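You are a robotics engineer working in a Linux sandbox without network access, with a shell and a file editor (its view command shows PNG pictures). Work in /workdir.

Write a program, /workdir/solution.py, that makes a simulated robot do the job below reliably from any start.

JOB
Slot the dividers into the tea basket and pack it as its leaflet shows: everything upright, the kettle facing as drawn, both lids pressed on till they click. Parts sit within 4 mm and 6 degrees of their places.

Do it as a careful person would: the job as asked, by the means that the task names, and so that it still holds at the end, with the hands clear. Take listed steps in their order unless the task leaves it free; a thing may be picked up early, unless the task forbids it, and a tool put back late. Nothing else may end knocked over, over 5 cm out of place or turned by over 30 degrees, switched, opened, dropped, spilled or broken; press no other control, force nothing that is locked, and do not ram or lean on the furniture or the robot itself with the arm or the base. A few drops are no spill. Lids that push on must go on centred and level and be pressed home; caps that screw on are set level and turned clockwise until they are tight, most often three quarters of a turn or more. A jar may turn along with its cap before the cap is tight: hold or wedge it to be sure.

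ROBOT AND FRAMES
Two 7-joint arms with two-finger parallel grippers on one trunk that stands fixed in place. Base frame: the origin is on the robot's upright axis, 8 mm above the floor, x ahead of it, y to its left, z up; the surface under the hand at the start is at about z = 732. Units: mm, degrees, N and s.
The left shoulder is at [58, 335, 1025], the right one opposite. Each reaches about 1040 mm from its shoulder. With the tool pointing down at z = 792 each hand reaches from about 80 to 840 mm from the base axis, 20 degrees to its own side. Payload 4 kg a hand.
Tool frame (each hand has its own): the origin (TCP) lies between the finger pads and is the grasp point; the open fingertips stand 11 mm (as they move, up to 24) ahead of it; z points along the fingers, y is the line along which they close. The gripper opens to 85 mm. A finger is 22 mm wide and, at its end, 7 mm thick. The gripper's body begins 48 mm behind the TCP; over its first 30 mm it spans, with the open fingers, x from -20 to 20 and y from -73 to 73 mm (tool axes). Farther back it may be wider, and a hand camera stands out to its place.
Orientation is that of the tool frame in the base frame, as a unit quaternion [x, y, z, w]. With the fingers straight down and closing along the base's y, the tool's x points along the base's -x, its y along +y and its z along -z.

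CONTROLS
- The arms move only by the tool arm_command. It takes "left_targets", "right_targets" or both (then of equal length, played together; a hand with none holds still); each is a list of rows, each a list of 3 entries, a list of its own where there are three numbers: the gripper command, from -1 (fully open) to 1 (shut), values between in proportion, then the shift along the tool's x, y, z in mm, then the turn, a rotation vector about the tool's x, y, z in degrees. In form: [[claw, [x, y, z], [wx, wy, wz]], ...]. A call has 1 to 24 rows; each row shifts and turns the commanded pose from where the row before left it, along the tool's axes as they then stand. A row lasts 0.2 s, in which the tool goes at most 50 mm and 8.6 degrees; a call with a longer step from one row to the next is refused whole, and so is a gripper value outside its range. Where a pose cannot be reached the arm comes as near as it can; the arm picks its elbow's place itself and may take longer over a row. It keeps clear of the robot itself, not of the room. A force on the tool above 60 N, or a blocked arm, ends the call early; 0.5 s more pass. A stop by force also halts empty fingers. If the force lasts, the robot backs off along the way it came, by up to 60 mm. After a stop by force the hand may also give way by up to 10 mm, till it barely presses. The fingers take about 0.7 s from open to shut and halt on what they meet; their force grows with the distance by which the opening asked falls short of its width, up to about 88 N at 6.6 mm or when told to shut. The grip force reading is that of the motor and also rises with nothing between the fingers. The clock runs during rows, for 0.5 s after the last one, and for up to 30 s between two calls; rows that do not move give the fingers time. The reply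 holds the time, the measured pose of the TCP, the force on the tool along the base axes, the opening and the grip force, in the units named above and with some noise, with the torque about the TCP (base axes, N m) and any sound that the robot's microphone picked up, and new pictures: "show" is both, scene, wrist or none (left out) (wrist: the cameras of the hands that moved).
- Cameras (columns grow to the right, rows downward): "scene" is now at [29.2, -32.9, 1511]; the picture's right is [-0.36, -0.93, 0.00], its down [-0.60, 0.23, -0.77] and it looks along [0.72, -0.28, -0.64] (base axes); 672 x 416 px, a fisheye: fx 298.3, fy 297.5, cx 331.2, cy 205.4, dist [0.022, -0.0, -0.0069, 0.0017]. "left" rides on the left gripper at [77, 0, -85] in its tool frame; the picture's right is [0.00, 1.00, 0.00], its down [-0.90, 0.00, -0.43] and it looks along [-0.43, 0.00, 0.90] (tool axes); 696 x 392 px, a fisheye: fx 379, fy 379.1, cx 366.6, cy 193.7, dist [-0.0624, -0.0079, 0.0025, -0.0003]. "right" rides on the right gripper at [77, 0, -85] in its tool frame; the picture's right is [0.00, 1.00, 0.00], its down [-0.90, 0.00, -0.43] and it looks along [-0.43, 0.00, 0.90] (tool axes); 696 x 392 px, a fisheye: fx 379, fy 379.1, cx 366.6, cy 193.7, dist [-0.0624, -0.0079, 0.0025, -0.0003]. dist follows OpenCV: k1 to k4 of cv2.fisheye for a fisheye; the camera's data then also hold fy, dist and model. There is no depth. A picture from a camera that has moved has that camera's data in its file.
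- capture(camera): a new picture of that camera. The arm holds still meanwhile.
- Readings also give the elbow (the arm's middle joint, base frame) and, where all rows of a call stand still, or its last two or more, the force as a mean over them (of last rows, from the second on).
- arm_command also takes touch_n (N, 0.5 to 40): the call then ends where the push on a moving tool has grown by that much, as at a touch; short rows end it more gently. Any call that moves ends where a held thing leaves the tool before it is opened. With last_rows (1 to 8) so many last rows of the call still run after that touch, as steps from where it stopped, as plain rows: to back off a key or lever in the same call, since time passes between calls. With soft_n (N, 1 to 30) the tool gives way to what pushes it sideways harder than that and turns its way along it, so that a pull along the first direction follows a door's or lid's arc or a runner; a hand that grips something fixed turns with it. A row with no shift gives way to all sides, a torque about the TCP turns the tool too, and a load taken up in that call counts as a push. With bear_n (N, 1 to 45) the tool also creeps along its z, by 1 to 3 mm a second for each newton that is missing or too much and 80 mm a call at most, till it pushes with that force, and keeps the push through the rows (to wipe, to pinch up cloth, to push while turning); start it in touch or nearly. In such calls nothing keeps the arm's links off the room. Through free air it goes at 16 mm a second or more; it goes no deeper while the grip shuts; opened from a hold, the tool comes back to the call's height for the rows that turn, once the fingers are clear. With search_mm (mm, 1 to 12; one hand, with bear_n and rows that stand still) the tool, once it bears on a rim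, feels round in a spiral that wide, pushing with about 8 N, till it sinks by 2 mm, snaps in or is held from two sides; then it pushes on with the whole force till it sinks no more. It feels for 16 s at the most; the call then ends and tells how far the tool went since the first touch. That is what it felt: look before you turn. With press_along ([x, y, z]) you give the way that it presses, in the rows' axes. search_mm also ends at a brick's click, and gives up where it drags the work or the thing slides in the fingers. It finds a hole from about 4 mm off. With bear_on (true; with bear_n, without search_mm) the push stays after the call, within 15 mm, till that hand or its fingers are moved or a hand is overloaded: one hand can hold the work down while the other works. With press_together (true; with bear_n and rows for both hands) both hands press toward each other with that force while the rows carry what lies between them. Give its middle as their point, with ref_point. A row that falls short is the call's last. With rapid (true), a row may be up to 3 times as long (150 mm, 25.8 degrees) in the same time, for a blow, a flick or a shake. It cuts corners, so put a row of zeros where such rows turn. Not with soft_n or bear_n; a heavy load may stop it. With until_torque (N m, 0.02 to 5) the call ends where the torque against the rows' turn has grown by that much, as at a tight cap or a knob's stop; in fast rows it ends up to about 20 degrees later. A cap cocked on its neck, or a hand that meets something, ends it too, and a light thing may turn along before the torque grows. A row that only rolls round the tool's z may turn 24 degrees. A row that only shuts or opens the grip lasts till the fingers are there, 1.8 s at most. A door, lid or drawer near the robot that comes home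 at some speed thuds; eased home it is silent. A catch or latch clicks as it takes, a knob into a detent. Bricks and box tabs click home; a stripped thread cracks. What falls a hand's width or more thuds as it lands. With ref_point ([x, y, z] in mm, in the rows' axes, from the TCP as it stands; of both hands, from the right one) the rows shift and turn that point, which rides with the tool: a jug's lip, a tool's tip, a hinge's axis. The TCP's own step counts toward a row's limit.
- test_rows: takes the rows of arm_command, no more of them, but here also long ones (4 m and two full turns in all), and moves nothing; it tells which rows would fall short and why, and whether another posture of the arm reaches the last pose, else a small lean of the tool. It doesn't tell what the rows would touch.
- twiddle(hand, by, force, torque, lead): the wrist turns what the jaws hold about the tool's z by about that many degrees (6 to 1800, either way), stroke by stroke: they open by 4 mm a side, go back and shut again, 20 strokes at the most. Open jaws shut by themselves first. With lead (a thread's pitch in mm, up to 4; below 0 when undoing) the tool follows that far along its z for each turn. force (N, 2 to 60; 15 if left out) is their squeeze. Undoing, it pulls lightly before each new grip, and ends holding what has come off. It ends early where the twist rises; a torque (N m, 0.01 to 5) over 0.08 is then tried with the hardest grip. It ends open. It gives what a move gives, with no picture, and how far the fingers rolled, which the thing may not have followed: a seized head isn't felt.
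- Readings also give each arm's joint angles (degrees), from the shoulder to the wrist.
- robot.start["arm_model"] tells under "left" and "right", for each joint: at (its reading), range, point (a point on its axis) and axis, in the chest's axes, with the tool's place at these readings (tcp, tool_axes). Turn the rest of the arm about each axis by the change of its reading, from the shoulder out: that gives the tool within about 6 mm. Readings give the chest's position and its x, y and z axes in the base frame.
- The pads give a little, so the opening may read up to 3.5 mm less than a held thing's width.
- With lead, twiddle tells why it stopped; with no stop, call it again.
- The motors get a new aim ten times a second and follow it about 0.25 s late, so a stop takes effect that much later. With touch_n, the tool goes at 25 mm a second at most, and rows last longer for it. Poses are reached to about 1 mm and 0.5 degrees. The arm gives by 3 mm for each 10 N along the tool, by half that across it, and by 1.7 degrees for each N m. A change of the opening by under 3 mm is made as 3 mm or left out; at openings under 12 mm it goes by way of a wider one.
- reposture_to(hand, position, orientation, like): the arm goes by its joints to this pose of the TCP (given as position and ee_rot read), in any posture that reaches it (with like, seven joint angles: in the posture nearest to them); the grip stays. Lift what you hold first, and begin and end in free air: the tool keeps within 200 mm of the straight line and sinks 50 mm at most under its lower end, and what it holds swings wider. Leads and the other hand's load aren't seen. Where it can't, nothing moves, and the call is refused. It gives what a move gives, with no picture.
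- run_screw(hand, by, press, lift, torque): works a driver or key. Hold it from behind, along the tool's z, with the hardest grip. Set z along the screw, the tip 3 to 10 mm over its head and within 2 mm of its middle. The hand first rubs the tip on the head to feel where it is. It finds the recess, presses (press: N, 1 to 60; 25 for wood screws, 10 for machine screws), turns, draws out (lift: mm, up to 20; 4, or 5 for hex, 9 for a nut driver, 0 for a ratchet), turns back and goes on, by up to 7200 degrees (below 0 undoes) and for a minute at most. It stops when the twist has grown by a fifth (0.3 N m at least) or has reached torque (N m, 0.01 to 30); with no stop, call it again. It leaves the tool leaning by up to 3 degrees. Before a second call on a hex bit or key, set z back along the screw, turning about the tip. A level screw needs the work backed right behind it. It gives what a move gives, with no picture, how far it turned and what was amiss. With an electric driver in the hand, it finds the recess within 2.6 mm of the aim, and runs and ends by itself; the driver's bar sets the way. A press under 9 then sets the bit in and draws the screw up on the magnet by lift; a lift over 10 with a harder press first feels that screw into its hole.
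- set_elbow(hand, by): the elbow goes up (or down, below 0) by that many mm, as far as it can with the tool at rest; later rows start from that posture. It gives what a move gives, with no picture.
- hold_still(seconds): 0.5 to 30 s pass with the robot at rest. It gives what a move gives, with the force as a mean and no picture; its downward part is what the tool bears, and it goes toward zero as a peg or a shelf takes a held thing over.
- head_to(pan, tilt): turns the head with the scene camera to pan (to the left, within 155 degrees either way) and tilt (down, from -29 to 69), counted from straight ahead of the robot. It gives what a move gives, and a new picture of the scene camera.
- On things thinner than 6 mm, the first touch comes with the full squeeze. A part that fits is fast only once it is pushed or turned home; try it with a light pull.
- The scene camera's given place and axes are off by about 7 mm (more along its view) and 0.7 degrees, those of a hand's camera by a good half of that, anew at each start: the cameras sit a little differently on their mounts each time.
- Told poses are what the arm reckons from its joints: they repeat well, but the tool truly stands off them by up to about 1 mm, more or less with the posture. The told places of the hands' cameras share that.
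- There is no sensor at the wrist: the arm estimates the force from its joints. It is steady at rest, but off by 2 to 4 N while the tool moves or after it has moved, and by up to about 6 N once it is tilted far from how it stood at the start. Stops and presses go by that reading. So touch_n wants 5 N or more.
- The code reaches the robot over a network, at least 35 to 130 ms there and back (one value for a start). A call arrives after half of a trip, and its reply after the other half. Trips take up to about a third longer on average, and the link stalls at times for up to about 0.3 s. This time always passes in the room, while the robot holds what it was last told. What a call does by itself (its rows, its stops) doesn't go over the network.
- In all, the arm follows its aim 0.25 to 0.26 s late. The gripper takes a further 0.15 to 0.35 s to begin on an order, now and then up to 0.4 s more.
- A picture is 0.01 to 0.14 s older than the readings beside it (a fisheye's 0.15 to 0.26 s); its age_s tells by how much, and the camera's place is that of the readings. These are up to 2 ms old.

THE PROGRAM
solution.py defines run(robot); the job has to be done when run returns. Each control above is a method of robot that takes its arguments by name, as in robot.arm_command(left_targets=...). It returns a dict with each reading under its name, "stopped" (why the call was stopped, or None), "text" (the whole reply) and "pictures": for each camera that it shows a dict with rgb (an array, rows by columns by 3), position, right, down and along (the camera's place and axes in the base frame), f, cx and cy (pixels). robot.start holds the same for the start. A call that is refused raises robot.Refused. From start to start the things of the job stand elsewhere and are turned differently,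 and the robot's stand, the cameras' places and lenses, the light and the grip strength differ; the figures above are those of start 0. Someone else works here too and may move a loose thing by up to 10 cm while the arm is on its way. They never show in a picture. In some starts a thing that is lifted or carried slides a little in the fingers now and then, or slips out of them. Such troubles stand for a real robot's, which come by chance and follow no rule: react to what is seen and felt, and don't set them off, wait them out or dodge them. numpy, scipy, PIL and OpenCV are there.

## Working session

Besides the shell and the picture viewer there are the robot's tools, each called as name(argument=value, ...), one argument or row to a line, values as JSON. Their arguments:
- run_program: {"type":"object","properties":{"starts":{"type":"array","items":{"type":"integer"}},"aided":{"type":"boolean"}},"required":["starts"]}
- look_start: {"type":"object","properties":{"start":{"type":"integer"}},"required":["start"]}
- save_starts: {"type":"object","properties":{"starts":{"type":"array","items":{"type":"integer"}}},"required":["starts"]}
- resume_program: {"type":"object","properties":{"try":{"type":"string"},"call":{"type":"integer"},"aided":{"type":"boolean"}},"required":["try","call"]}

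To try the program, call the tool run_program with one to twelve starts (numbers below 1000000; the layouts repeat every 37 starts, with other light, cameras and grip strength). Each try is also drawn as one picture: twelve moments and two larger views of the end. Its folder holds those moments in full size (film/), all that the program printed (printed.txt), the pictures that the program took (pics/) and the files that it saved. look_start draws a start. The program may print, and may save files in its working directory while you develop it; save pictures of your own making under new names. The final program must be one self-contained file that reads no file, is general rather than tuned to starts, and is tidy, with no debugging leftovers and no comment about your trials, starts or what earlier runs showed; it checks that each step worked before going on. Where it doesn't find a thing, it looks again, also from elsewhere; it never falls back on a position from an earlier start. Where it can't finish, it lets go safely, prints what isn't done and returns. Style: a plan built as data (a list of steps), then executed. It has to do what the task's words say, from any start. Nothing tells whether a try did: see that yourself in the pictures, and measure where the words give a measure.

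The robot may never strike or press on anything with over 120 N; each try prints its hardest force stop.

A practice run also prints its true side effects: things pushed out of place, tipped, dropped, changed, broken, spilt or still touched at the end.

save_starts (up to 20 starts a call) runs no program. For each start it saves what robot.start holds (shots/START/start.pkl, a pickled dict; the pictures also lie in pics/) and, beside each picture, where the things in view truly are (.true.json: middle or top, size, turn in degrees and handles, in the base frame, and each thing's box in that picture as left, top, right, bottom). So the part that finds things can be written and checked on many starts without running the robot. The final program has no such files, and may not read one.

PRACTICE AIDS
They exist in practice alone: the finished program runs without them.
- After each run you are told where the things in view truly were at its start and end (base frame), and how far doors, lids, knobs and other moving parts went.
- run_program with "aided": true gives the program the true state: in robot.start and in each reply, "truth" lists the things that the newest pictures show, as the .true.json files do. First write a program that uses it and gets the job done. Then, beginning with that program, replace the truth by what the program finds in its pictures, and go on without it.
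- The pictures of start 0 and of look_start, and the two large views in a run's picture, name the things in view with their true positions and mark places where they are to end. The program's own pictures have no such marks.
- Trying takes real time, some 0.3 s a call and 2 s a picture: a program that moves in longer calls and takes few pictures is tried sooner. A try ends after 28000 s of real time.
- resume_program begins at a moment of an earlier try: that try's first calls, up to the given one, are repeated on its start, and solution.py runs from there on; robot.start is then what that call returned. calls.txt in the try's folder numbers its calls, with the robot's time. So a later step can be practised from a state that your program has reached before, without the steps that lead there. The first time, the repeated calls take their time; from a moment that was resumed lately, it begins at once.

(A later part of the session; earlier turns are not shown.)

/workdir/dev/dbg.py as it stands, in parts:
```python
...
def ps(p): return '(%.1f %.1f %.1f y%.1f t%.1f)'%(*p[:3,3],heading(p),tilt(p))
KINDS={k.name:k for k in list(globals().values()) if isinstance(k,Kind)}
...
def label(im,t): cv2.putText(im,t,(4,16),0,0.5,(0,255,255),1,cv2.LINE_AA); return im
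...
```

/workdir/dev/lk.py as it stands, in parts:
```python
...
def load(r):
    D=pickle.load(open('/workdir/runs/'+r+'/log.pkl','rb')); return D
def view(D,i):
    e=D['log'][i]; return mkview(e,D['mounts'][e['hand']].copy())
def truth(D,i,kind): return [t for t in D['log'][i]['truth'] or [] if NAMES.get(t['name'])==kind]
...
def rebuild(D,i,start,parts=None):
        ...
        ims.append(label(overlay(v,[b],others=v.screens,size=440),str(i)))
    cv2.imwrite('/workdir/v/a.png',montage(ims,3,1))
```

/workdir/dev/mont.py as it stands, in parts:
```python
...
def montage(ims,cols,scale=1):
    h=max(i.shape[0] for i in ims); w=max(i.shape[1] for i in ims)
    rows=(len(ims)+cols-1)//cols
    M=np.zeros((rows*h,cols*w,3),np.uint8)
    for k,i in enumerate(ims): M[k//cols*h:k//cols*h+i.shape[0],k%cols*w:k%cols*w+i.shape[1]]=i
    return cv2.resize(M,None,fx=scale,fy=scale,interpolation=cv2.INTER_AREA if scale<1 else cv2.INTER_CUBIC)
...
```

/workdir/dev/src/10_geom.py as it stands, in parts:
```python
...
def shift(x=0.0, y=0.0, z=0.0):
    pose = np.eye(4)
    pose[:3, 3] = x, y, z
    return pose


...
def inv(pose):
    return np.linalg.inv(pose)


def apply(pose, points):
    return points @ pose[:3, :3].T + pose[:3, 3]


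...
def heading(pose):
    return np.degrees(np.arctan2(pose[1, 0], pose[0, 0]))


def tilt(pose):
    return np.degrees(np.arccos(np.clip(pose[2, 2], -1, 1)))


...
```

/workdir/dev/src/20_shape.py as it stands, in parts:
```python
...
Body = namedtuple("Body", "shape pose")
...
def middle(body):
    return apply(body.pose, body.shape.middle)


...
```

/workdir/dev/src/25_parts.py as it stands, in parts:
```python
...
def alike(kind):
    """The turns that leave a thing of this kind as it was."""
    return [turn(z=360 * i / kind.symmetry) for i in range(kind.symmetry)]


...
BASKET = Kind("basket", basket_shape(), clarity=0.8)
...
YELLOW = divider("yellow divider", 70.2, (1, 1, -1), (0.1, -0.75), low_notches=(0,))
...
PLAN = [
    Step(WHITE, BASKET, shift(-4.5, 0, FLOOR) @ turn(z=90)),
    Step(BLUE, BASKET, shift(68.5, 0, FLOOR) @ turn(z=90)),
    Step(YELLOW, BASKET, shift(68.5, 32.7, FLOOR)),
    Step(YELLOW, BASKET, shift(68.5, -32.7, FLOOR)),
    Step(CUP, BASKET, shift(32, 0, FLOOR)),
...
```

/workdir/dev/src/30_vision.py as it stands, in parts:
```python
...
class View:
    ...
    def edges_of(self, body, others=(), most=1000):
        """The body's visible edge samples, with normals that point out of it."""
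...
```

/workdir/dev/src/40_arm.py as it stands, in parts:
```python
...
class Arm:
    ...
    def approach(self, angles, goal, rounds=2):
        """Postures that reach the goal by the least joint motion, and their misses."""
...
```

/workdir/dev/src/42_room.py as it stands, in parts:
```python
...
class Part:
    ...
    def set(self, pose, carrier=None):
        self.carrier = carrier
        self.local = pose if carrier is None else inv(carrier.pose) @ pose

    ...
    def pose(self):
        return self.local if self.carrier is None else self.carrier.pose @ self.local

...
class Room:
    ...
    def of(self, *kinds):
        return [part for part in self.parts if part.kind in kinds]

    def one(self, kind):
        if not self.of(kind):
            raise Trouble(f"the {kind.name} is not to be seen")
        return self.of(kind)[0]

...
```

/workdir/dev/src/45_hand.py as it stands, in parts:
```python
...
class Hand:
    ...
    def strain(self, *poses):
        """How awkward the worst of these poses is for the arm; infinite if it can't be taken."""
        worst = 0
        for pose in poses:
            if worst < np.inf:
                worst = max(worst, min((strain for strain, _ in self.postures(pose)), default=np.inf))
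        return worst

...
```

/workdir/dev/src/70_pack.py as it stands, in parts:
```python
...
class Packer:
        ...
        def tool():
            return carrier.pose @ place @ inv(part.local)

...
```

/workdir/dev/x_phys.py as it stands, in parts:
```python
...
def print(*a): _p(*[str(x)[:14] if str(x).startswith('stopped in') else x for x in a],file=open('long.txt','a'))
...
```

```bash
cd /workdir/dev; python chk.py 020 | cut -c1-260; grep -v 'seek\|  add' ../runs/020_start34/long.txt | sed -n 1,75p | cut -c1-170
```

```text
020_start0 basket [-0.2 -0.3] -0.4; glass [-1.7 -1.   0.6] y0 t0; kettle [-0.3 -2.1 -0.4] y2 t0
020_start16 basket [0.  0.3] -0.6; sugar tub [0.1 1.9 0.1] y-0 t0; pink lid [0.1 1.9 0.9] y1 t0; glass [-1.  -2.5  0.5] y0 t0; kettle [-0.8 -1.8 -0.5] y1 t0
020_start22 basket [0.6 0.1] 0.5; yellow divider [ -0.8 -64.8  -0.3] y-0 t0; cup [194.7  -3.   -5.2] y0 t0; cup [121.7  -3.   -5.2] y0 t0; sugar tub [ 116.  -111.5   -4.7] y15 t0; pink lid [286.  -36.6 -56. ] y3 t0; tissue pack [-114.2  -89.4   -4.1] y10 t0; g
020_start34 basket [10.5 -6.8] -179.8; white divider [ 8.7 -0.7  0.4] y-0 t0; blue divider [-137.6   -0.5    0.4] y-0 t0; yellow divider [-137.7  -66.3    0.4] y-0 t0; yellow divider [-137.7   -0.9    0.4] y-0 t0; cup [ 295.2 -190.2   -4.5] y0 t0; cup [ 222.2 
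020_start36 basket [ 0.2 -0.1] 0.3; sugar tub [-1.1  1.5 -0.9] y2 t0
020_start43 basket [1.1 1.3] 0.4; cup [-0.9  1.1 -1.8] y0 t0; cup [-2.2  0.6 -1.8] y0 t0; sugar tub [-2.2  1.  -1.3] y-0 t0; pink lid [-2.2  1.  -0.6] y-0 t0; glass [-1.8  0.6  0. ] y0 t0; kettle [ 0.2  1.1 -1. ] y3 t0; kettle lid [-0.9  2.4 -1. ] y0 t0
020_start48 basket [-0.1 -0.6] -0.6; kettle [ 1.5 -2.   0.4] y-0 t0
020_start60 basket [0.3 0.7] -0.2; sugar tub [-2.2  1.9 -0.8] y0 t0; pink lid [-2.2  1.9 -0.1] y0 t0; kettle [-0.2 -0.3 -0.5] y2 t0
c59 BEARINGS [] t229
c59 STEP white divider t229
c59  pick left cost 3.2 (551.8 342.4 752.7 y12.0 t0.0) tool (512.5 334.1 799.0 y-168.0 t180.0) -> (614.6 26.2 797.0 y-168.0 t180.0)
c66    refit white divider [14] True m0.83 d0.6/0.1 
c77    gap 2.9 grip 41
c82    look 16 load m0.51 gap 2.9 grip 42
c82    refit basket [16] True m0.75 d1.5/0.1 
c87    look 17 load m0.54 gap 2.9 grip 41
c87    refit basket [17] True m0.72 d1.2/0.3 
c87    down basket [ 0.2 -1.2  0.4] F [-0.  0.  3.]
c92    refit basket [18] True m0.74 d0.3/0.0 
c92    refit white divider [18] True m0.84 d0.9/0.0 (-3.6 -0.0 4.0 y90.0 t0.0)
c92 STEP blue divider t303
c92  pick left cost 2.3 (537.7 409.1 752.7 y12.0 t0.0) tool (577.0 417.5 799.0 y12.0 t180.0) -> (629.9 -43.1 797.0 y-167.6 t180.0)
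c99    refit blue divider [19] True m0.68 d0.4/0.0 
c110    gap 2.9 grip 42
c116    look 21 load m0.46 gap 2.9 grip 41
c116    refit basket [21] True m0.69 d0.2/0.0 
c124    look 22 load m0.44 gap 2.9 grip 42
c124    refit basket [22] True m0.72 d1.4/0.1 
c124    down basket [-0.7 -1.3  1. ] F [-0.  1.  9.]
c129    refit basket [23] True m0.75 d0.3/0.0 
c129    refit blue divider [23] True m0.55 d0.7/0.1 (69.2 0.0 4.0 y-90.1 t0.0)
c129 STEP yellow divider t383
c129  pick left cost 6.4 (530.7 442.2 752.7 y12.1 t0.0) tool (563.9 449.3 798.5 y12.1 t165.0) -> (693.7 6.8 796.5 y102.4 t165.0)
c136    refit yellow divider [24] True m0.68 d0.1/0.0 
c147    gap 2.9 grip 42
c152    look 26 load m0.67 gap 2.9 grip 41
c152    refit basket [26] True m0.84 d1.7/0.1 
c158    look 27 load m0.24 gap 2.9 grip 41
c158    refit basket [27] True m0.62 d0.4/0.5 
c158    down basket [0.5 0.1 0.8] F [-0. -0.  4.]
c163    refit basket [28] True m0.78 d0.3/0.4 
c163    refit yellow divider [28] True m0.71 d0.6/0.0 (68.5 33.3 4.0 y180.0 t0.0)
c163 STEP yellow divider t446
c163  pick left cost 2.9 (544.9 375.8 752.7 y12.1 t0.0) tool (574.4 382.1 799.0 y12.1 t180.0) -> (631.6 -12.0 797.0 y102.3 t180.0)
c169    refit yellow divider [29] True m0.75 d0.4/0.0 
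c178    gap 2.9 grip 41
c183    look 31 load m0.56 gap 2.9 grip 42
c183    refit basket [31] True m0.80 d0.5/0.0 
c186    slide stop [ 1.   0.2 21.2] [0. 0. 1.]
c189    look 32 load m0.53 gap 2.9 grip 41
c189    refit basket [32] False m0.02 d0.0/0.0 
c189 TROUBLE lower the basket is not where it was
c189 RECOVER
c194    ! None thud
c204    refit basket [33, 34, 35] False m0.11 d0.0/0.0 
c204    refit cup [33, 34, 35] True m0.67 d1.0/0.6 
c204    refit glass [33, 34, 35] True m0.51 d1.4/0.0 
c204    refit cup [33, 34, 35] True m0.52 d0.9/0.0 
c204    refit kettle lid [33, 34, 35] False m0.02 d0.0/0.0 
c204    refit kettle [33, 34, 35] True m0.53 d1.5/0.5 
c204    refit tissue pack [33, 34, 35] True m0.60 d1.0/0.2 
c204    refit sugar tub [33, 34, 35] True m0.47 d0.4/0.8 
c213   examine kettle lid 1.05 (440.0 22.5 743.9 y-168.0 t11.7) True 38
c213 STEP yellow divider t583
c219    look 39 load m0.39 gap 2.9 grip 42
c219    refit basket [39] False m0.08 d0.0/0.0 
c219 TROUBLE lower the basket is not where it was
c219 RECOVER
c233    refit basket [40, 41, 42] True m0.82 d0.0/0.0 
c233    refit kettle [40, 41, 42] True m0.53 d0.6/0.8 
c233    refit tissue pack [40, 41, 42] True m0.55 d0.4/0.1 
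c233    refit sugar tub [40, 41, 42] True m0.45 d0.5/0.0 
c233    refit kettle lid [40, 41, 42] True m0.41 d0.0/1.7 
c233 STEP yellow divider t634
c238    look 43 load m0.49 gap 2.9 grip 42
c238    refit basket [43] True m0.75 d1.3/0.1 
c241    slide stop [ 0.2 -0.4 50.2] [ 1. -1.  1.]
c244    look 44 load m0.56 gap 2.9 grip 42
c244    refit basket [44] True m0.76 d0.3/0.0 
c247    slide stop [ 0.4 -0.1 47.7] [ 1. -0.  0.]
c250    look 45 load m0.52 gap 2.9 grip 41
c250    refit basket [45] True m0.76 d0.8/0.0 
c253    slide stop [ 0.1 -0.2 47.6] [-0. -1.  0.]
```

View /workdir/runs/020_start34/film.png

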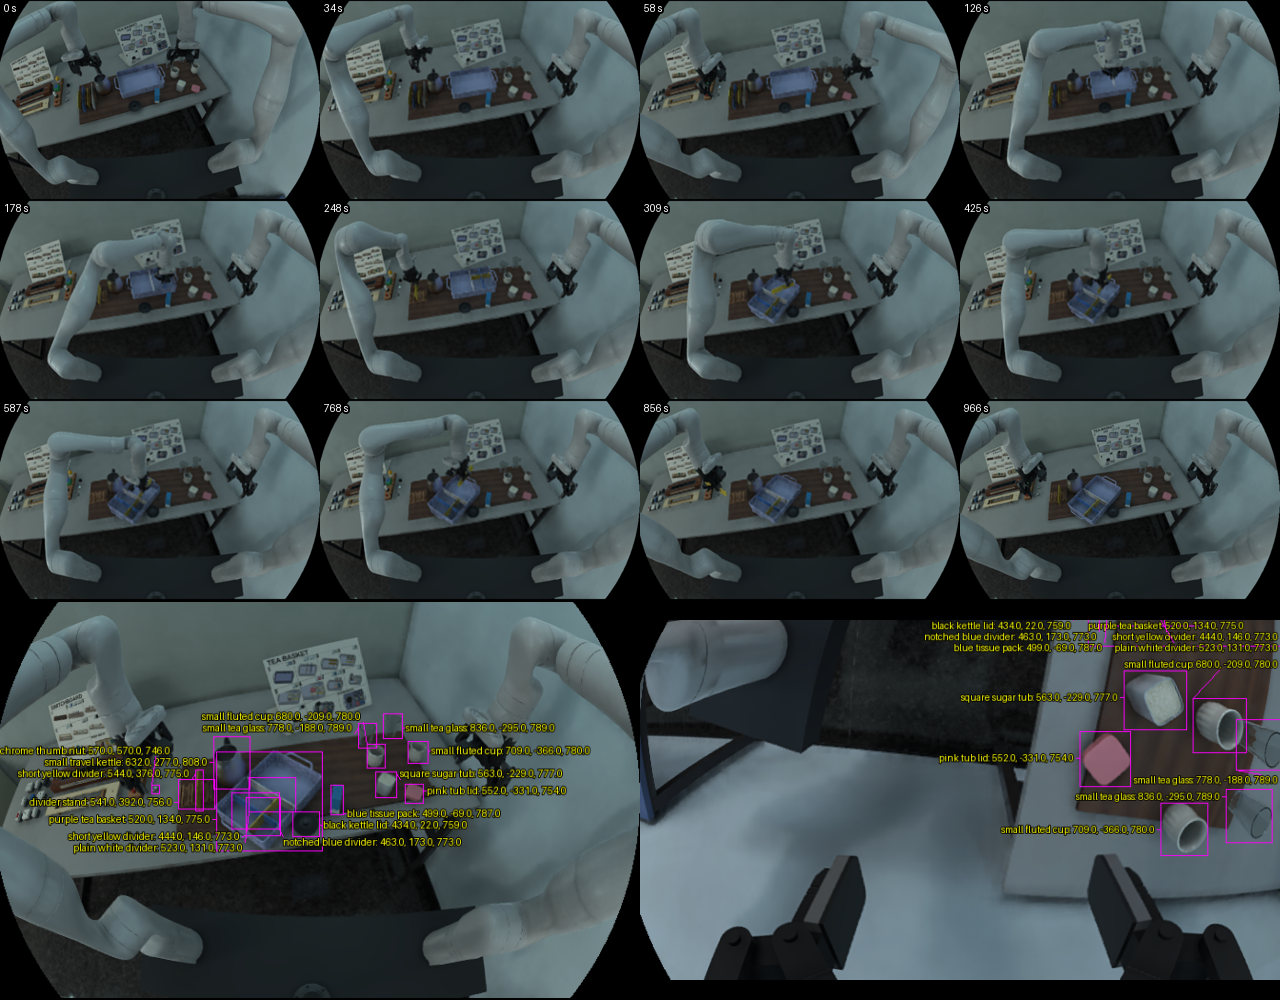

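```bash
cd /workdir/dev; cat > pv.py <<'EOF'
"""pv.py RUN idx.. : whole pictures with all believed parts overlaid lightly (-n: none); prints truth of KIND=.. if given"""
from lk import *
a=sys.argv[2:]; kinds=[x for x in a if not x.isdigit() and x!='-n']; D=load(sys.argv[1]); ims=[]
for i in map(int,filter(str.isdigit,a)):
    e=D['log'][i]; v=view(D,i); im=cv2.imdecode(e['png'],1)
    for n,p,h in e['parts']:
        if n in kinds and '-n' not in a:
            for x,y in v.edges_of(Body(KINDS[n].shape,p),v.screens).pixels: im[int(y+.5),int(x+.5)]=(0,0,255) if h else (0,255,0)
    print(i,'c%d'%e['call'],e['hand'],ps(e['tool']))
    for k in kinds:
        print('   ',k,[(np.round(t['centre'],1).tolist(),t['yaw'],t['tilt']) for t in truth(D,i,k.replace('shut ',''))],'| own',[(middle(Body(KINDS[n].shape,p)).round(1).tolist(),round(heading(p),1),round(tilt(p),1)) for n,p,h in e['parts'] if n==k])
    ims.append(label(im,str(i)))
cv2.imwrite('/workdir/v/a.png',montage(ims,2,1))
EOF
python pv.py 020_start34 27 28 31 32 basket "yellow divider"; sed -n 183,189p ../runs/020_start34/calls.txt | cut -c1-200
```

```text
27 c158 left (695.0 5.1 797.3 y102.1 t165.0)
    basket [([655.0, 33.0, 775.0], -78.0, 0)] | own [([655.2, 32.1, 774.4], np.float64(-77.7), np.float64(0.0))]
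    yellow divider [([702.0, -28.0, 773.0], 102.0, 0), ([545.0, 376.0, 775.0], 12.0, 0)] | own [([702.1, -28.1, 773.4], np.float64(102.1), np.float64(0.1)), ([544.9, 375.8, 774.6], np.float64(12.1), np.float64(0.0))]
28 c163 left (690.9 20.2 853.6 y102.1 t165.0)
    basket [([655.0, 33.0, 775.0], -78.0, 0)] | own [([655.6, 32.2, 774.4], np.float64(-78.1), np.float64(0.0))]
    yellow divider [([702.0, -28.0, 773.0], 102.0, 0), ([545.0, 376.0, 775.0], 12.0, 0)] | own [([701.7, -28.1, 772.6], np.float64(101.9), np.float64(0.0)), ([544.9, 375.8, 774.6], np.float64(12.1), np.float64(0.0))]
31 c183 left (631.1 -11.7 867.5 y102.3 t179.5)
    basket [([655.0, 33.0, 775.0], -78.0, 0)] | own [([655.4, 32.4, 774.4], np.float64(-77.7), np.float64(0.0))]
    yellow divider [([702.0, -28.0, 773.0], 102.0, 0), ([637.0, -40.0, 839.0], 102.0, 7)] | own [([702.5, -27.4, 772.6], np.float64(102.2), np.float64(0.0)), ([637.7, -41.0, 842.9], np.float64(102.3), np.float64(0.5))]
32 c189 left (630.3 -11.8 867.2 y101.9 t179.5)
    basket [([653.0, 33.0, 815.0], -78.0, 2)] | own [([655.0, 32.6, 774.4], np.float64(-77.7), np.float64(0.0))]
    yellow divider [([700.0, -27.0, 811.0], 102.0, 3), ([636.0, -41.0, 839.0], 102.0, 7)] | own [([702.1, -27.2, 772.6], np.float64(102.3), np.float64(0.0)), ([636.4, -41.2, 842.6], np.float64(101.9), np.float64(0.5))]
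183 253.8 s capture
184 254.7 s arm_command
185 255.4 s arm_command
186 258.9 s arm_command
187 260.1 s arm_command
188 260.8 s arm_command
189 260.9 s capture
```

View /workdir/v/a.png

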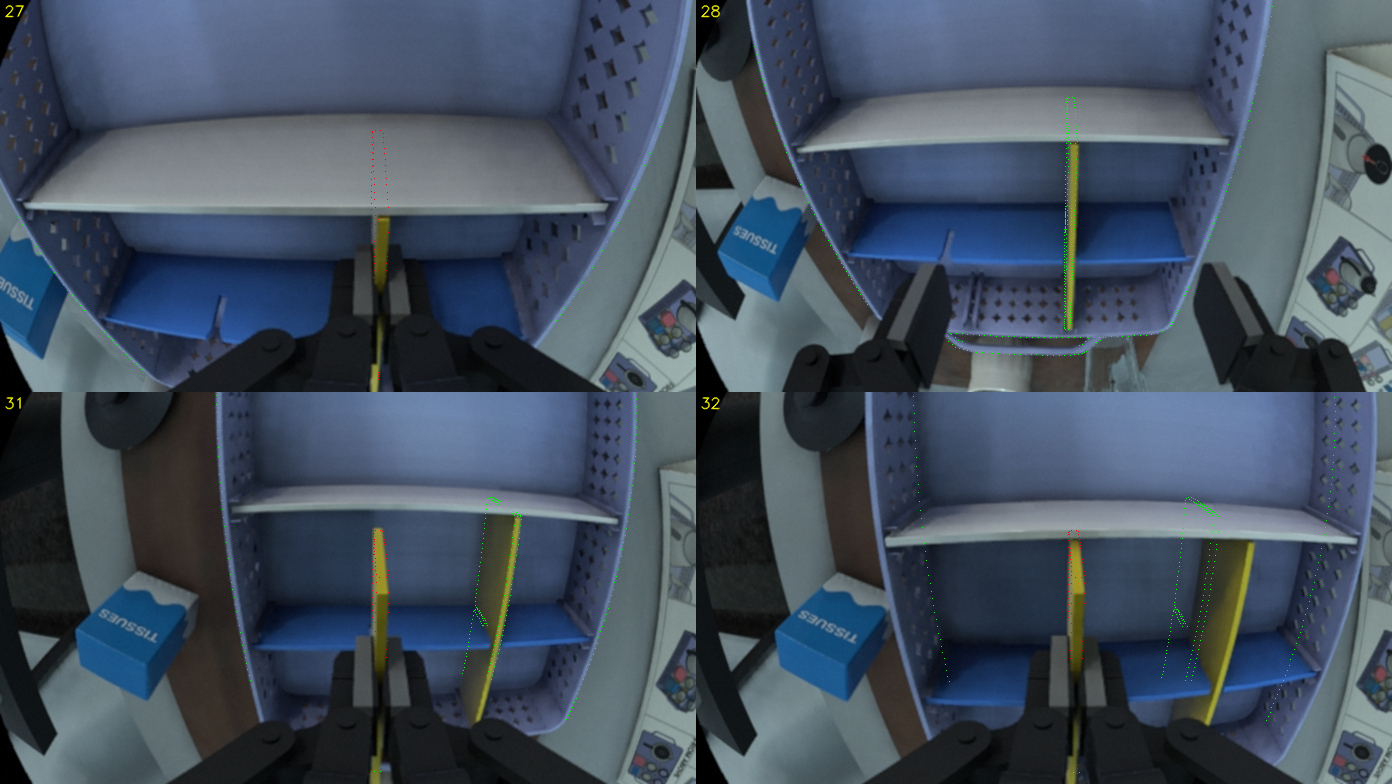

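```bash
cd /workdir/dev; cat > sl.py <<'EOF'
"""sl.py RUNPREFIX..: real slides in the fingers, from truth"""
from lk import *
n=0
for pre in sys.argv[1:]:
  for d in sorted(glob.glob('/workdir/runs/%s*'%pre)):
    D=load(os.path.basename(d)); L=D['log']; ref=None
    for i,e in enumerate(L):
        held=[(k,p) for k,p,h in e['parts'] if h]
        if not held: ref=None; continue
        k,p=held[0]; m=middle(Body(KINDS[k].shape,p))
        if np.linalg.norm(m-e['tool'][:3,3])>150 or k[:4]=='shut': continue
        def loc(j):
            T=truth(D,j,k); tool=L[j]['tool']
            if not T: return None
            t=min(T,key=lambda t:np.linalg.norm(t['centre']-tool[:3,3])); return apply(inv(tool),np.array(t['centre'])),t['tilt']
        if ref is None: ref=loc(i-1); n+=1; j0=i
        now=loc(i)
        if now is None or ref is None: print(os.path.basename(d),i,k,'no truth'); continue
        dd=now[0]-ref[0]; dt=now[1]-tilt(p)
        if np.hypot(dd[0],dd[2])>2.6 or abs(dt)>2.6:
            if i-j0<3: print(os.path.basename(d),i,i-j0,k,'tool-frame',dd.round(1),'tilt',now[1],'own %.1f'%tilt(p),'err',(now[0]-apply(inv(e['tool']),m)).round(1))
print(n,'carries')
EOF
python sl.py 017 018 020
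```

```text
017_start0 50 0 cup tool-frame [-0.7  0.2  0.5] tilt 89 own 91.9 err [-1.   0.6  2.2]
018_start0 50 0 cup tool-frame [ 0.1 -0.1 -0.2] tilt 89 own 92.1 err [-0.3 -0.8  1.3]
018_start15 73 1 tissue pack tool-frame [-0.1  0.2 -0.7] tilt 0 own 3.4 err [ 3.6 -0.2 -1. ]
018_start27 55 1 pink lid tool-frame [-0.1 -0.1  0.7] tilt 0 own 6.6 err [ 0.8  0.  -1.4]
018_start27 70 1 tissue pack tool-frame [-0.2 -0.1  0.4] tilt 0 own 4.3 err [-1.3  0.6  0.5]
018_start3 86 1 glass tool-frame [-0.5  1.   0.5] tilt 3 own 0.2 err [ 2.6  1.5 -6.9]
018_start3 90 0 glass tool-frame [-0.2 -0.5  0.2] tilt 7 own 0.5 err [ 6.9 -2.3 -7.6]
018_start5 76 1 tissue pack tool-frame [-0.8 -0.8 -0.3] tilt 0 own 3.3 err [-0.6  0.5 -0.5]
020_start22 56 0 yellow divider tool-frame [ -74.7  440.  -128.8] tilt 3 own 0.2 err [2.2 0.3 1.2]
020_start22 57 1 yellow divider tool-frame [ -75.4  439.9 -128.1] tilt 2 own 0.9 err [1.5 0.2 1.8]
020_start34 21 0 blue divider tool-frame [ 0.9 -0.2  3.2] tilt 5 own 0.1 err [0.4 0.1 2.9]
020_start34 31 0 yellow divider tool-frame [ 1.4 -0.5  4.4] tilt 7 own 0.5 err [ 1.2 -0.5  3.9]
020_start34 32 1 yellow divider tool-frame [ 0.5 -0.4  4.1] tilt 7 own 0.5 err [ 0.3 -0.3  3.6]
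020_start43 62 0 sugar tub tool-frame [ 0.2 -1.5 -2.9] tilt 0 own 0.2 err [-0.5  0.4 -1.8]
020_start43 63 1 sugar tub tool-frame [-0.3 -1.3 -2.6] tilt 1 own 0.3 err [-1.   0.5 -1.5]
020_start60 103 0 glass tool-frame [-5.5  0.6 -0.3] tilt 4 own 5.7 err [-0.5  0.1  3. ]
020_start60 104 1 glass tool-frame [-5.4  0.9 -0.3] tilt 1 own 0.4 err [-0.4  0.4  3.1]
227 carries
```

```bash
cd /workdir/dev; f(){ echo "== $1"; grep -v 'seek\|  add' ../runs/020_start$1/long.txt | grep -B$3 -A$4 -m1 "^$2 TROUBLE" | cut -c1-150; }; f 22 c146 5 3; f 0 c541 7 8; f 36 c320 3 8;  f 36 c370 7 8; f 48 c256 3 6; f 48 c489 16 24; f 60 c687 4 6; grep -h 'kettle lid' ../runs/020_start60/long.txt | head -20 | cut -c1-120
```

```text
== 22
c129    refit blue divider [26] True m0.66 d0.6/0.1 (68.8 -0.6 4.0 y90.1 t0.0)
c129 STEP yellow divider t426
c129  pick left cost 22.1 (703.7 386.7 756.4 y-11.6 t0.0) tool (667.1 394.2 800.8 y168.4 t150.0) -> (675.9 -95.0 798.8 y71.6 t150.0)
c136    refit yellow divider [27] True m0.78 d1.0/0.0 
c146    gap 2.6 grip 86
c146 TROUBLE lower the left hand finds no clear way
c146 RECOVER
c161    refit basket [29, 30, 31] True m0.82 d0.2/0.1 
c161    refit glass [29, 30, 31] True m0.60 d0.6/0.6 
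== 0
c528    refit basket [86] True m0.75 d1.4/0.1 
c528    down basket [-0.8  1.9  0.8] F [-1. -0.  2.]
c533    refit basket [87] True m0.73 d0.8/0.1 
c533    refit glass [87] True m0.48 d1.7/0.2 (103.6 64.7 4.0 y15.2 t0.0)
c533 STEP kettle t1250
c533  pick left cost 0.8 (631.0 223.7 741.4 y-79.7 t0.0) tool (636.9 191.2 866.5 y10.3 t168.0) -> (640.6 20.3 870.5 y9.8 t168.0)
c541    refit kettle [88] False m0.02 d0.0/0.0 
c541 TROUBLE pick the kettle is not where it was
c541 RECOVER
c557    refit basket [89, 90, 91] True m0.76 d1.0/0.1 
c557    refit kettle lid [89, 90, 91] True m0.49 d0.9/0.0 
c557    refit glass [89, 90, 91] True m0.33 d0.2/0.3 (103.7 64.9 4.0 y14.9 t0.0)
c557    refit glass [89, 90, 91] True m0.34 d0.2/0.6 (31.7 66.7 4.0 y43.8 t0.0)
c557    refit cup [89, 90, 91] True m0.70 d0.1/0.1 (31.6 0.4 4.0 y0.8 t0.0)
c557    refit kettle [89, 90, 91] False m0.02 d0.0/0.0 
c557    refit tissue pack [89, 90, 91] True m0.44 d0.2/0.9 (105.6 -65.2 4.0 y-0.8 t0.0)
== 36
c307 STEP sugar tub t802
c307  pick right cost 3.9 (552.7 34.1 744.6 y-62.0 t0.0) tool (552.7 34.1 812.9 y28.0 t180.0) -> (656.5 -32.9 816.9 y-1.8 t180.0)
c312    refit sugar tub [49] True m0.71 d0.4/0.3 
c320 TROUBLE pick the sugar tub is not between the fingers
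c320 RECOVER
c336    refit basket [51, 52, 53] True m0.74 d0.6/0.2 
c336    refit cup [51, 52, 53] True m0.68 d0.3/0.4 (32.5 0.4 4.0 y59.8 t0.0)
c336    refit cup [51, 52, 53] True m0.71 d0.3/0.1 (104.0 -0.3 4.0 y-14.9 t0.0)
c336    refit tissue pack [51, 52, 53] True m0.62 d1.0/1.3 
c336    refit sugar tub [51, 52, 53] False m0.01 d0.0/0.0 
c336    refit kettle [51, 52, 53] True m0.54 d0.9/0.4 
c336    refit kettle lid [51, 52, 53] True m0.35 d0.7/0.1 
== 36
c359    refit basket [57] True m0.74 d0.2/0.0 
c359    down basket [ 0.6 -0.6  0.9] F [0. 1. 5.]
c364    refit basket [58] True m0.81 d0.2/0.0 
c364    refit sugar tub [58] True m0.61 d0.4/0.2 (32.3 -65.5 4.0 y0.2 t0.0)
c364 STEP pink lid t883
c364  pick right cost 5.6 (518.5 -387.6 744.6 y-94.3 t0.0) tool (518.5 -387.6 769.6 y-4.3 t180.0) -> (656.5 -33.0 826.0 y-1.5 t180.0)
c370    refit pink lid [59] False m0.21 d0.0/0.0 
c370 TROUBLE pick the pink lid is not where it was
c370 RECOVER
c387    refit basket [60, 61, 62] True m0.75 d0.6/0.0 
c387    refit glass [60, 61, 62] True m0.67 d0.9/0.5 
c387    refit glass [60, 61, 62] True m0.51 d1.3/0.4 
c387    refit tissue pack [60, 61, 62] True m0.74 d1.1/0.6 
c387    refit pink lid [60, 61, 62] True m0.73 d3.0/13.8 
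c387 STEP pink lid t916
c387  pick right cost 7.9 (519.2 -387.8 741.6 y-92.4 t13.7) tool (514.3 -391.2 765.9 y-92.4 t166.3) -> (656.0 -32.7 826.0 y-1.5 t180.0)
== 48
c239 STEP cup t698
c239  pick right cost 3.1 (452.4 -380.0 746.6 y-100.4 t0.0) tool (452.4 -380.0 818.8 y-100.4 t180.0) -> (505.4 -193.9 822.8 y-98.2 t180.0)
c248    refit cup [40] True m0.66 d0.1/0.1 
c256 TROUBLE pick the cup is not between the fingers
c256 RECOVER
c274    refit basket [42, 43, 44] True m0.78 d0.7/0.3 
c274    refit glass [42, 43, 44] True m0.64 d0.7/0.1 
c274    refit glass [42, 43, 44] True m0.65 d0.9/0.1 
c274    refit cup [42, 43, 44] False m0.01 d0.0/0.0 
c274    refit tissue pack [42, 43, 44] True m0.60 d0.5/0.0 
== 48
c437    refit sugar tub [69] True m0.73 d0.8/0.4 (31.4 -65.0 4.0 y-0.4 t0.0)
c437 STEP pink lid t1075
c437  pick right cost 15.9 (257.6 -456.8 743.5 y-79.9 t12.5) tool (257.0 -454.3 769.6 y8.2 t160.4) -> (445.6 -185.4 828.6 y-9.0 t150.0)
c443    refit pink lid [70] True m0.70 d1.2/0.4 
c453    gap 56.1 grip 17
c457    look 72 load m0.29 gap 56.1 grip 17
c457    refit basket [72] True m0.77 d0.7/0.1 
c461    slide stop [0.4 0.4 3.2] [-1. -2.  0.]
c463    look 73 load m0.22 gap 56.1 grip 17
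c463    refit basket [73] True m0.73 d0.7/0.2 
c463    down sugar tub [1.2 0.5 1.7] F [-1. -2.  0.]
c470    pressed False [-2. -1.  4.]
c475    refit basket [74] True m0.75 d0.7/0.3 
c475    refit pink lid [74] True m0.50 d2.0/0.8 (0.4 -2.0 52.4 y-0.8 t0.0)
c477    slide stop [11.4 -1.4 20. ] [-0. -1.  2.]
c489    pressed False [-2. -0.  7.]
c489 TROUBLE advance the pink lid does not click
c489 RECOVER
c505    refit basket [75, 76, 77] True m0.83 d0.9/0.0 
c505    refit glass [75, 76, 77] True m0.54 d0.6/0.2 
c505    refit tissue pack [75, 76, 77] True m0.64 d1.0/0.1 
c505    refit kettle [75, 76, 77] True m0.54 d1.7/0.5 
c505    refit kettle lid [75, 76, 77] True m0.32 d1.0/0.2 
c505    refit pink lid [75, 76, 77] True m0.60 d2.3/1.1 (0.5 0.3 52.4 y0.3 t0.0)
c505    refit cup [75, 76, 77] True m0.69 d0.2/0.2 (105.1 -0.3 4.0 y-59.5 t0.0)
c505    refit cup [75, 76, 77] True m0.71 d0.8/0.0 (32.7 -0.9 4.0 y0.5 t0.0)
c505 STEP pink lid t1210
c505  pick right cost 6.1 (440.7 -184.8 803.0 y-98.6 t0.0) tool (440.7 -184.8 825.5 y-8.6 t180.0) -> (440.5 -184.3 825.5 y-9.0 t180.0)
c511    refit pink lid [78] True m0.57 d0.6/0.2 (0.4 -0.3 52.4 y0.1 t0.0)
c519    gap 56.1 grip 18
c523    look 80 load m0.35 gap 56.1 grip 19
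c523    refit basket [80] True m0.81 d0.5/0.1 
c529    look 81 load m0.29 gap 56.1 grip 18
c529    refit basket [81] True m0.77 d0.2/0.0 
c529    down sugar tub [0.6 1.3 0. ] F [-1. -1.  3.]
c536    pressed False [ 0. -0.  4.]
c541    refit basket [82] True m0.84 d0.6/0.0 
c541    refit pink lid [82] True m0.51 d0.9/0.2 (-0.9 -0.1 52.4 y0.2 t0.0)
c543    slide stop [-0.5 -0.2 22.7] [-0. -1.  2.]
c552    ! None snap
c553    pressed True [-0. -0.  4.]
== 60
c682    down basket [0.3 0.3 0.7] F [-1. -2.  3.]
c687    refit basket [115] True m0.79 d0.4/0.0 
c687    refit kettle [115] True m0.62 d0.8/2.1 (-73.8 14.8 4.0 y2.1 t0.0)
c687 STEP kettle lid t1517
c687 TROUBLE advance the kettle lid is not to be found
c687 RECOVER
c691 EVERYWHERE ['kettle lid']
c728    refit basket [116, 117, 118, 119] True m0.55 d0.4/0.0 
c728    refit glass [116, 117, 118, 119] True m0.40 d0.5/0.1 (32.4 65.9 4.0 y0.9 t0.0)
c728    refit tissue pack [116, 117, 118, 119] True m0.49 d0.1/0.4 (104.0 -66.2 4.0 y-179.7 t0.0)
c728    refit cup [116, 117, 118, 119] True m0.49 d0.2/0.2 (105.3 -0.3 4.0 y-0.4 t0.0)
c60    seek kettle lid 38 0.60 0.60 0.22 0.17
c60    seek kettle lid 66 0.29 0.29 0.00 0.23
c79    seek kettle lid 1 0.55
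c79   examine kettle lid 0.60 (478.7 280.9 758.5 y-101.1 t0.0) False 19
c95    seek kettle lid 1 0.55
c95   examine kettle lid 0.60 (478.7 280.9 758.5 y-100.6 t0.0) False 22
c95 EVERYWHERE ['kettle lid']
c137    seek kettle lid 38 0.65 0.65 0.00 0.00
c137    seek kettle lid 66 0.22 0.00 0.00 0.00
c147    seek kettle lid 1 0.58
c147   examine kettle lid 0.65 (479.1 280.9 758.5 y-100.3 t0.0) False 35
c147    seek kettle lid 1 0.59
c147   examine kettle lid 0.65 (479.1 280.9 758.5 y-100.7 t0.0) False 35
c147 BEARINGS ['kettle lid'] t528
c687 STEP kettle lid t1517
c687 TROUBLE advance the kettle lid is not to be found
c691 EVERYWHERE ['kettle lid']
c728    seek kettle lid 38 0.69 0.00 0.00 0.00
c728    seek kettle lid 66 0.00 0.00 0.22 0.00
c738    seek kettle lid 1 0.64
```

```bash
cd /workdir/dev; cat > t.py <<'EOF'
from lk import *
D=load('020_start22'); e=D['log'][28]; room,h=rebuild(D,28,22)
part=min(room.of(YELLOW),key=lambda p:np.linalg.norm(p.pose[:3,3]-h.pose[:3,3])); part.set(part.pose,h); h.gap=3
up=shift(z=60)@h.pose; h.angles=h.arm.approach(h.angles[None],up,8)[0][0]; h.pose=up
goal=room.one(BASKET).pose@PLAN[2].place
for s in alike(YELLOW):
    t=goal@s@inv(part.local); print(ps(t),[round(h.strain(shift(z=z)@t),1) for z in (0,30,60,70,80,90)])
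print(h.angles.round())
EOF
python t.py; grep -v 'seek\|  add\|refit\|RECOVER' ../runs/020_start22/long.txt | tail -22 | cut -c1-170; python pv.py 020_start60 17 18 19 33 "kettle lid" -n | cut -c1-200
```

```text
(675.9 -95.9 798.7 y71.3 t150.2) [np.float64(2.3), np.float64(3.9), inf, inf, inf, inf]
(652.2 -165.0 798.7 y-108.7 t150.2) [inf, inf, inf, inf, inf, inf]
[ 13.  42.  40. 101. -74.  38. -96.]
c146    gap 2.6 grip 86
c146 TROUBLE lower the left hand finds no clear way
c161 STEP yellow divider t494
c162 TROUBLE lower the left hand finds no clear way
c175 STEP yellow divider t528
c176 TROUBLE lower the left hand finds no clear way
c189 STEP yellow divider t561
c190 TROUBLE lower the left hand finds no clear way
c203 STEP yellow divider t594
c204 TROUBLE lower the left hand finds no clear way
c217 STEP yellow divider t626
c218 TROUBLE lower the left hand finds no clear way
c231 STEP yellow divider t657
c232 TROUBLE lower the left hand finds no clear way
c245 STEP yellow divider t686
c246 TROUBLE lower the left hand finds no clear way
c259 STEP yellow divider t719
c260 TROUBLE lower the left hand finds no clear way
c273 STEP yellow divider t751
c279    look 56 load m0.65 gap 2.6 grip 86
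c285    look 57 load m0.16 gap 2.6 grip 86
c285    down basket [-0.4 -0.3  4.1] F [-0.  3. 10.]
17 c73 left (462.9 278.0 898.8 y-170.0 t176.0)
    kettle lid [([479.0, 281.0, 774.0], 159.0, 0)] | own []
18 c76 left (479.0 266.4 898.7 y-90.1 t176.4)
    kettle lid [([479.0, 281.0, 774.0], 159.0, 0)] | own []
19 c79 left (493.1 278.5 897.8 y-10.3 t176.2)
    kettle lid [([479.0, 281.0, 774.0], 159.0, 0)] | own []
33 c141 left (465.1 278.8 898.1 y-169.8 t176.4)
    kettle lid [([479.0, 281.0, 774.0], 159.0, 0)] | own []
```

View /workdir/v/a.png

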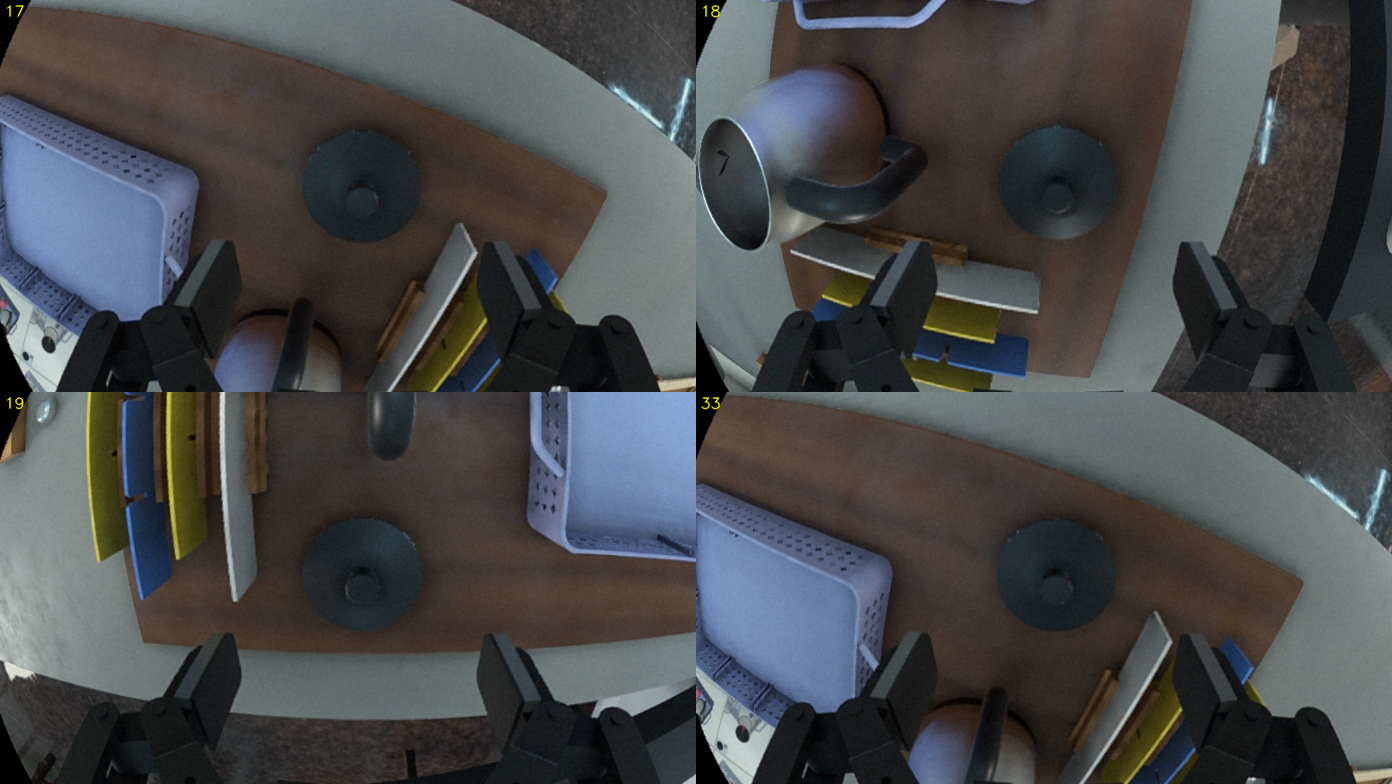

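```bash
cd /workdir/dev; grep -v 'seek\|  add' ../runs/020_start60/long.txt | grep -B5 -A12 'look 103' | cut -c1-170; python pv.py 020_start60 102 103 104 105 glass | cut -c1-250 | sed 's/np.float64//g';  grep -v 'seek\|  add' ../runs/018_start3/long.txt | grep -B9 -A12 'look 86' | cut -c1-170
```

```text
c586    refit glass [100] True m0.25 d1.2/3.0 (330.1 148.5 20.8 y-132.0 t85.0)
c586 STEP glass t1317
c586  pick right cost 4.7 (617.7 -322.4 779.3 y127.7 t85.0) tool (584.1 -278.9 791.9 y-52.3 t140.0) -> (521.0 -347.8 814.2 y94.7 t135.0)
c594    refit glass [101] True m0.37 d3.2/2.2 (331.6 145.6 20.8 y-134.2 t85.0)
c604    gap 50.7 grip 25
c609    look 103 load m0.62 gap 50.4 grip 23 SLID [-7.5  0.8  1. ] [-0.3 -5.8  0.2]
c615    slide stop [-0.1 -0.   4.1] [ 1.  0. -3.]
c617    look 104 load m0.49 gap 50.4 grip 23
c617    down board [-0.4 -0.4  2.6] F [ 1.  0. -3.]
c622    refit glass [105] True m0.47 d1.3/4.0 (381.3 59.9 0.0 y19.0 t0.0)
c622 STEP glass t1410
c622  pick right cost 1.8 (521.3 -356.8 758.5 y-81.3 t0.0) tool (521.3 -356.8 840.7 y38.7 t180.0) -> (607.5 -105.1 844.7 y34.9 t180.0)
c628    refit glass [106] True m0.54 d0.2/1.2 (381.5 59.9 0.0 y20.2 t0.0)
c639    gap 54.3 grip 21
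c643    look 108 load m0.31 gap 54.3 grip 21
c643    refit basket [108] True m0.65 d0.6/0.2 
c647    look 109 load m0.29 gap 54.3 grip 20
c647    refit basket [109] True m0.48 d0.6/0.0 
102 c601 right (582.7 -278.2 791.8 y-54.5 t140.3)
    glass [([621.0, -34.0, 805.0], 103.0, 0), ([591.0, -290.0, 782.0], -146.0, 85)] | own [([620.2, -33.3, 804.5], (-99.2), (0.0)), ([590.4, -289.2, 782.9], (125.4), (85.0))]
103 c609 right (520.4 -348.0 844.2 y94.7 t135.1)
    glass [([621.0, -34.0, 805.0], 103.0, 0), ([522.0, -360.0, 833.0], -8.0, 4)] | own [([620.2, -33.3, 804.5], (-99.2), (0.0)), ([521.7, -357.5, 834.8], (-85.2), (5.7))]
104 c617 right (520.4 -347.2 813.4 y95.0 t140.6)
    glass [([621.0, -34.0, 805.0], 103.0, 0), ([522.0, -358.0, 801.0], -8.0, 1)] | own [([620.2, -33.3, 804.5], (-99.2), (0.0)), ([521.5, -355.8, 803.1], (-85.5), (0.4))]
105 c622 right (517.3 -308.9 859.5 y95.1 t140.6)
    glass [([621.0, -34.0, 805.0], 103.0, 0), ([522.0, -358.0, 801.0], -8.0, 0)] | own [([620.2, -33.3, 804.5], (-99.2), (0.0)), ([521.7, -355.6, 800.5], (-85.3), (0.0))]
c490    refit basket [81] True m0.66 d0.4/0.0 
c490    down basket [ 0.2 -0.4  0.4] F [ 0.  0. -0.]
c495    refit glass [82] True m0.49 d0.9/0.0 (32.0 66.5 4.0 y0.0 t0.0)
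c495 STEP glass t1196
c495  pick right cost 4.8 (625.8 -365.9 760.3 y-8.4 t61.4) tool (670.0 -367.2 793.1 y155.6 t153.4) -> (523.4 -359.5 806.8 y108.7 t125.0)
c501    refit glass [83] True m0.43 d0.8/0.1 
c512    gap 51.5 grip 26
c516    look 85 load m0.66 gap 51.5 grip 26 SLID [-2.9 -1.   8.9] [-0.  -1.3  0.2]
c520    slide stop [-0.5  0.   3.3] [-1.  0. -1.]
c522    look 86 load m0.57 gap 51.5 grip 26
c522    down board [-0.2 -0.1 -0.4] F [-1. -2. -1.]
c527    refit glass [87] True m0.44 d4.0/0.1 (383.2 62.3 0.0 y60.1 t0.0)
c527 STEP glass t1266
c527  pick right cost 1.8 (527.9 -371.6 752.5 y-41.2 t0.0) tool (527.9 -371.7 834.7 y33.8 t180.0) -> (646.9 -131.2 838.7 y36.0 t180.0)
c533    refit glass [88] True m0.38 d13.6/6.8 (383.0 50.5 -6.7 y59.2 t6.7)
c544    gap 54.2 grip 18
c549    look 90 load m0.11 gap 54.2 grip 18
c549    refit basket [90] True m0.64 d0.3/0.1 
c555    look 91 load m0.23 gap 54.2 grip 18 SLID [ 5.8 -1.  -3. ] [ 0.9  4.4 -0.1]
c555    refit basket [91] True m0.52 d0.1/0.0 
c555    down basket [4.3 4.5 0. ] F [ 1.  1. -1.]
c560    refit glass [92] True m0.37 d6.7/1.6 (98.9 68.5 4.0 y61.6 t0.0)
```

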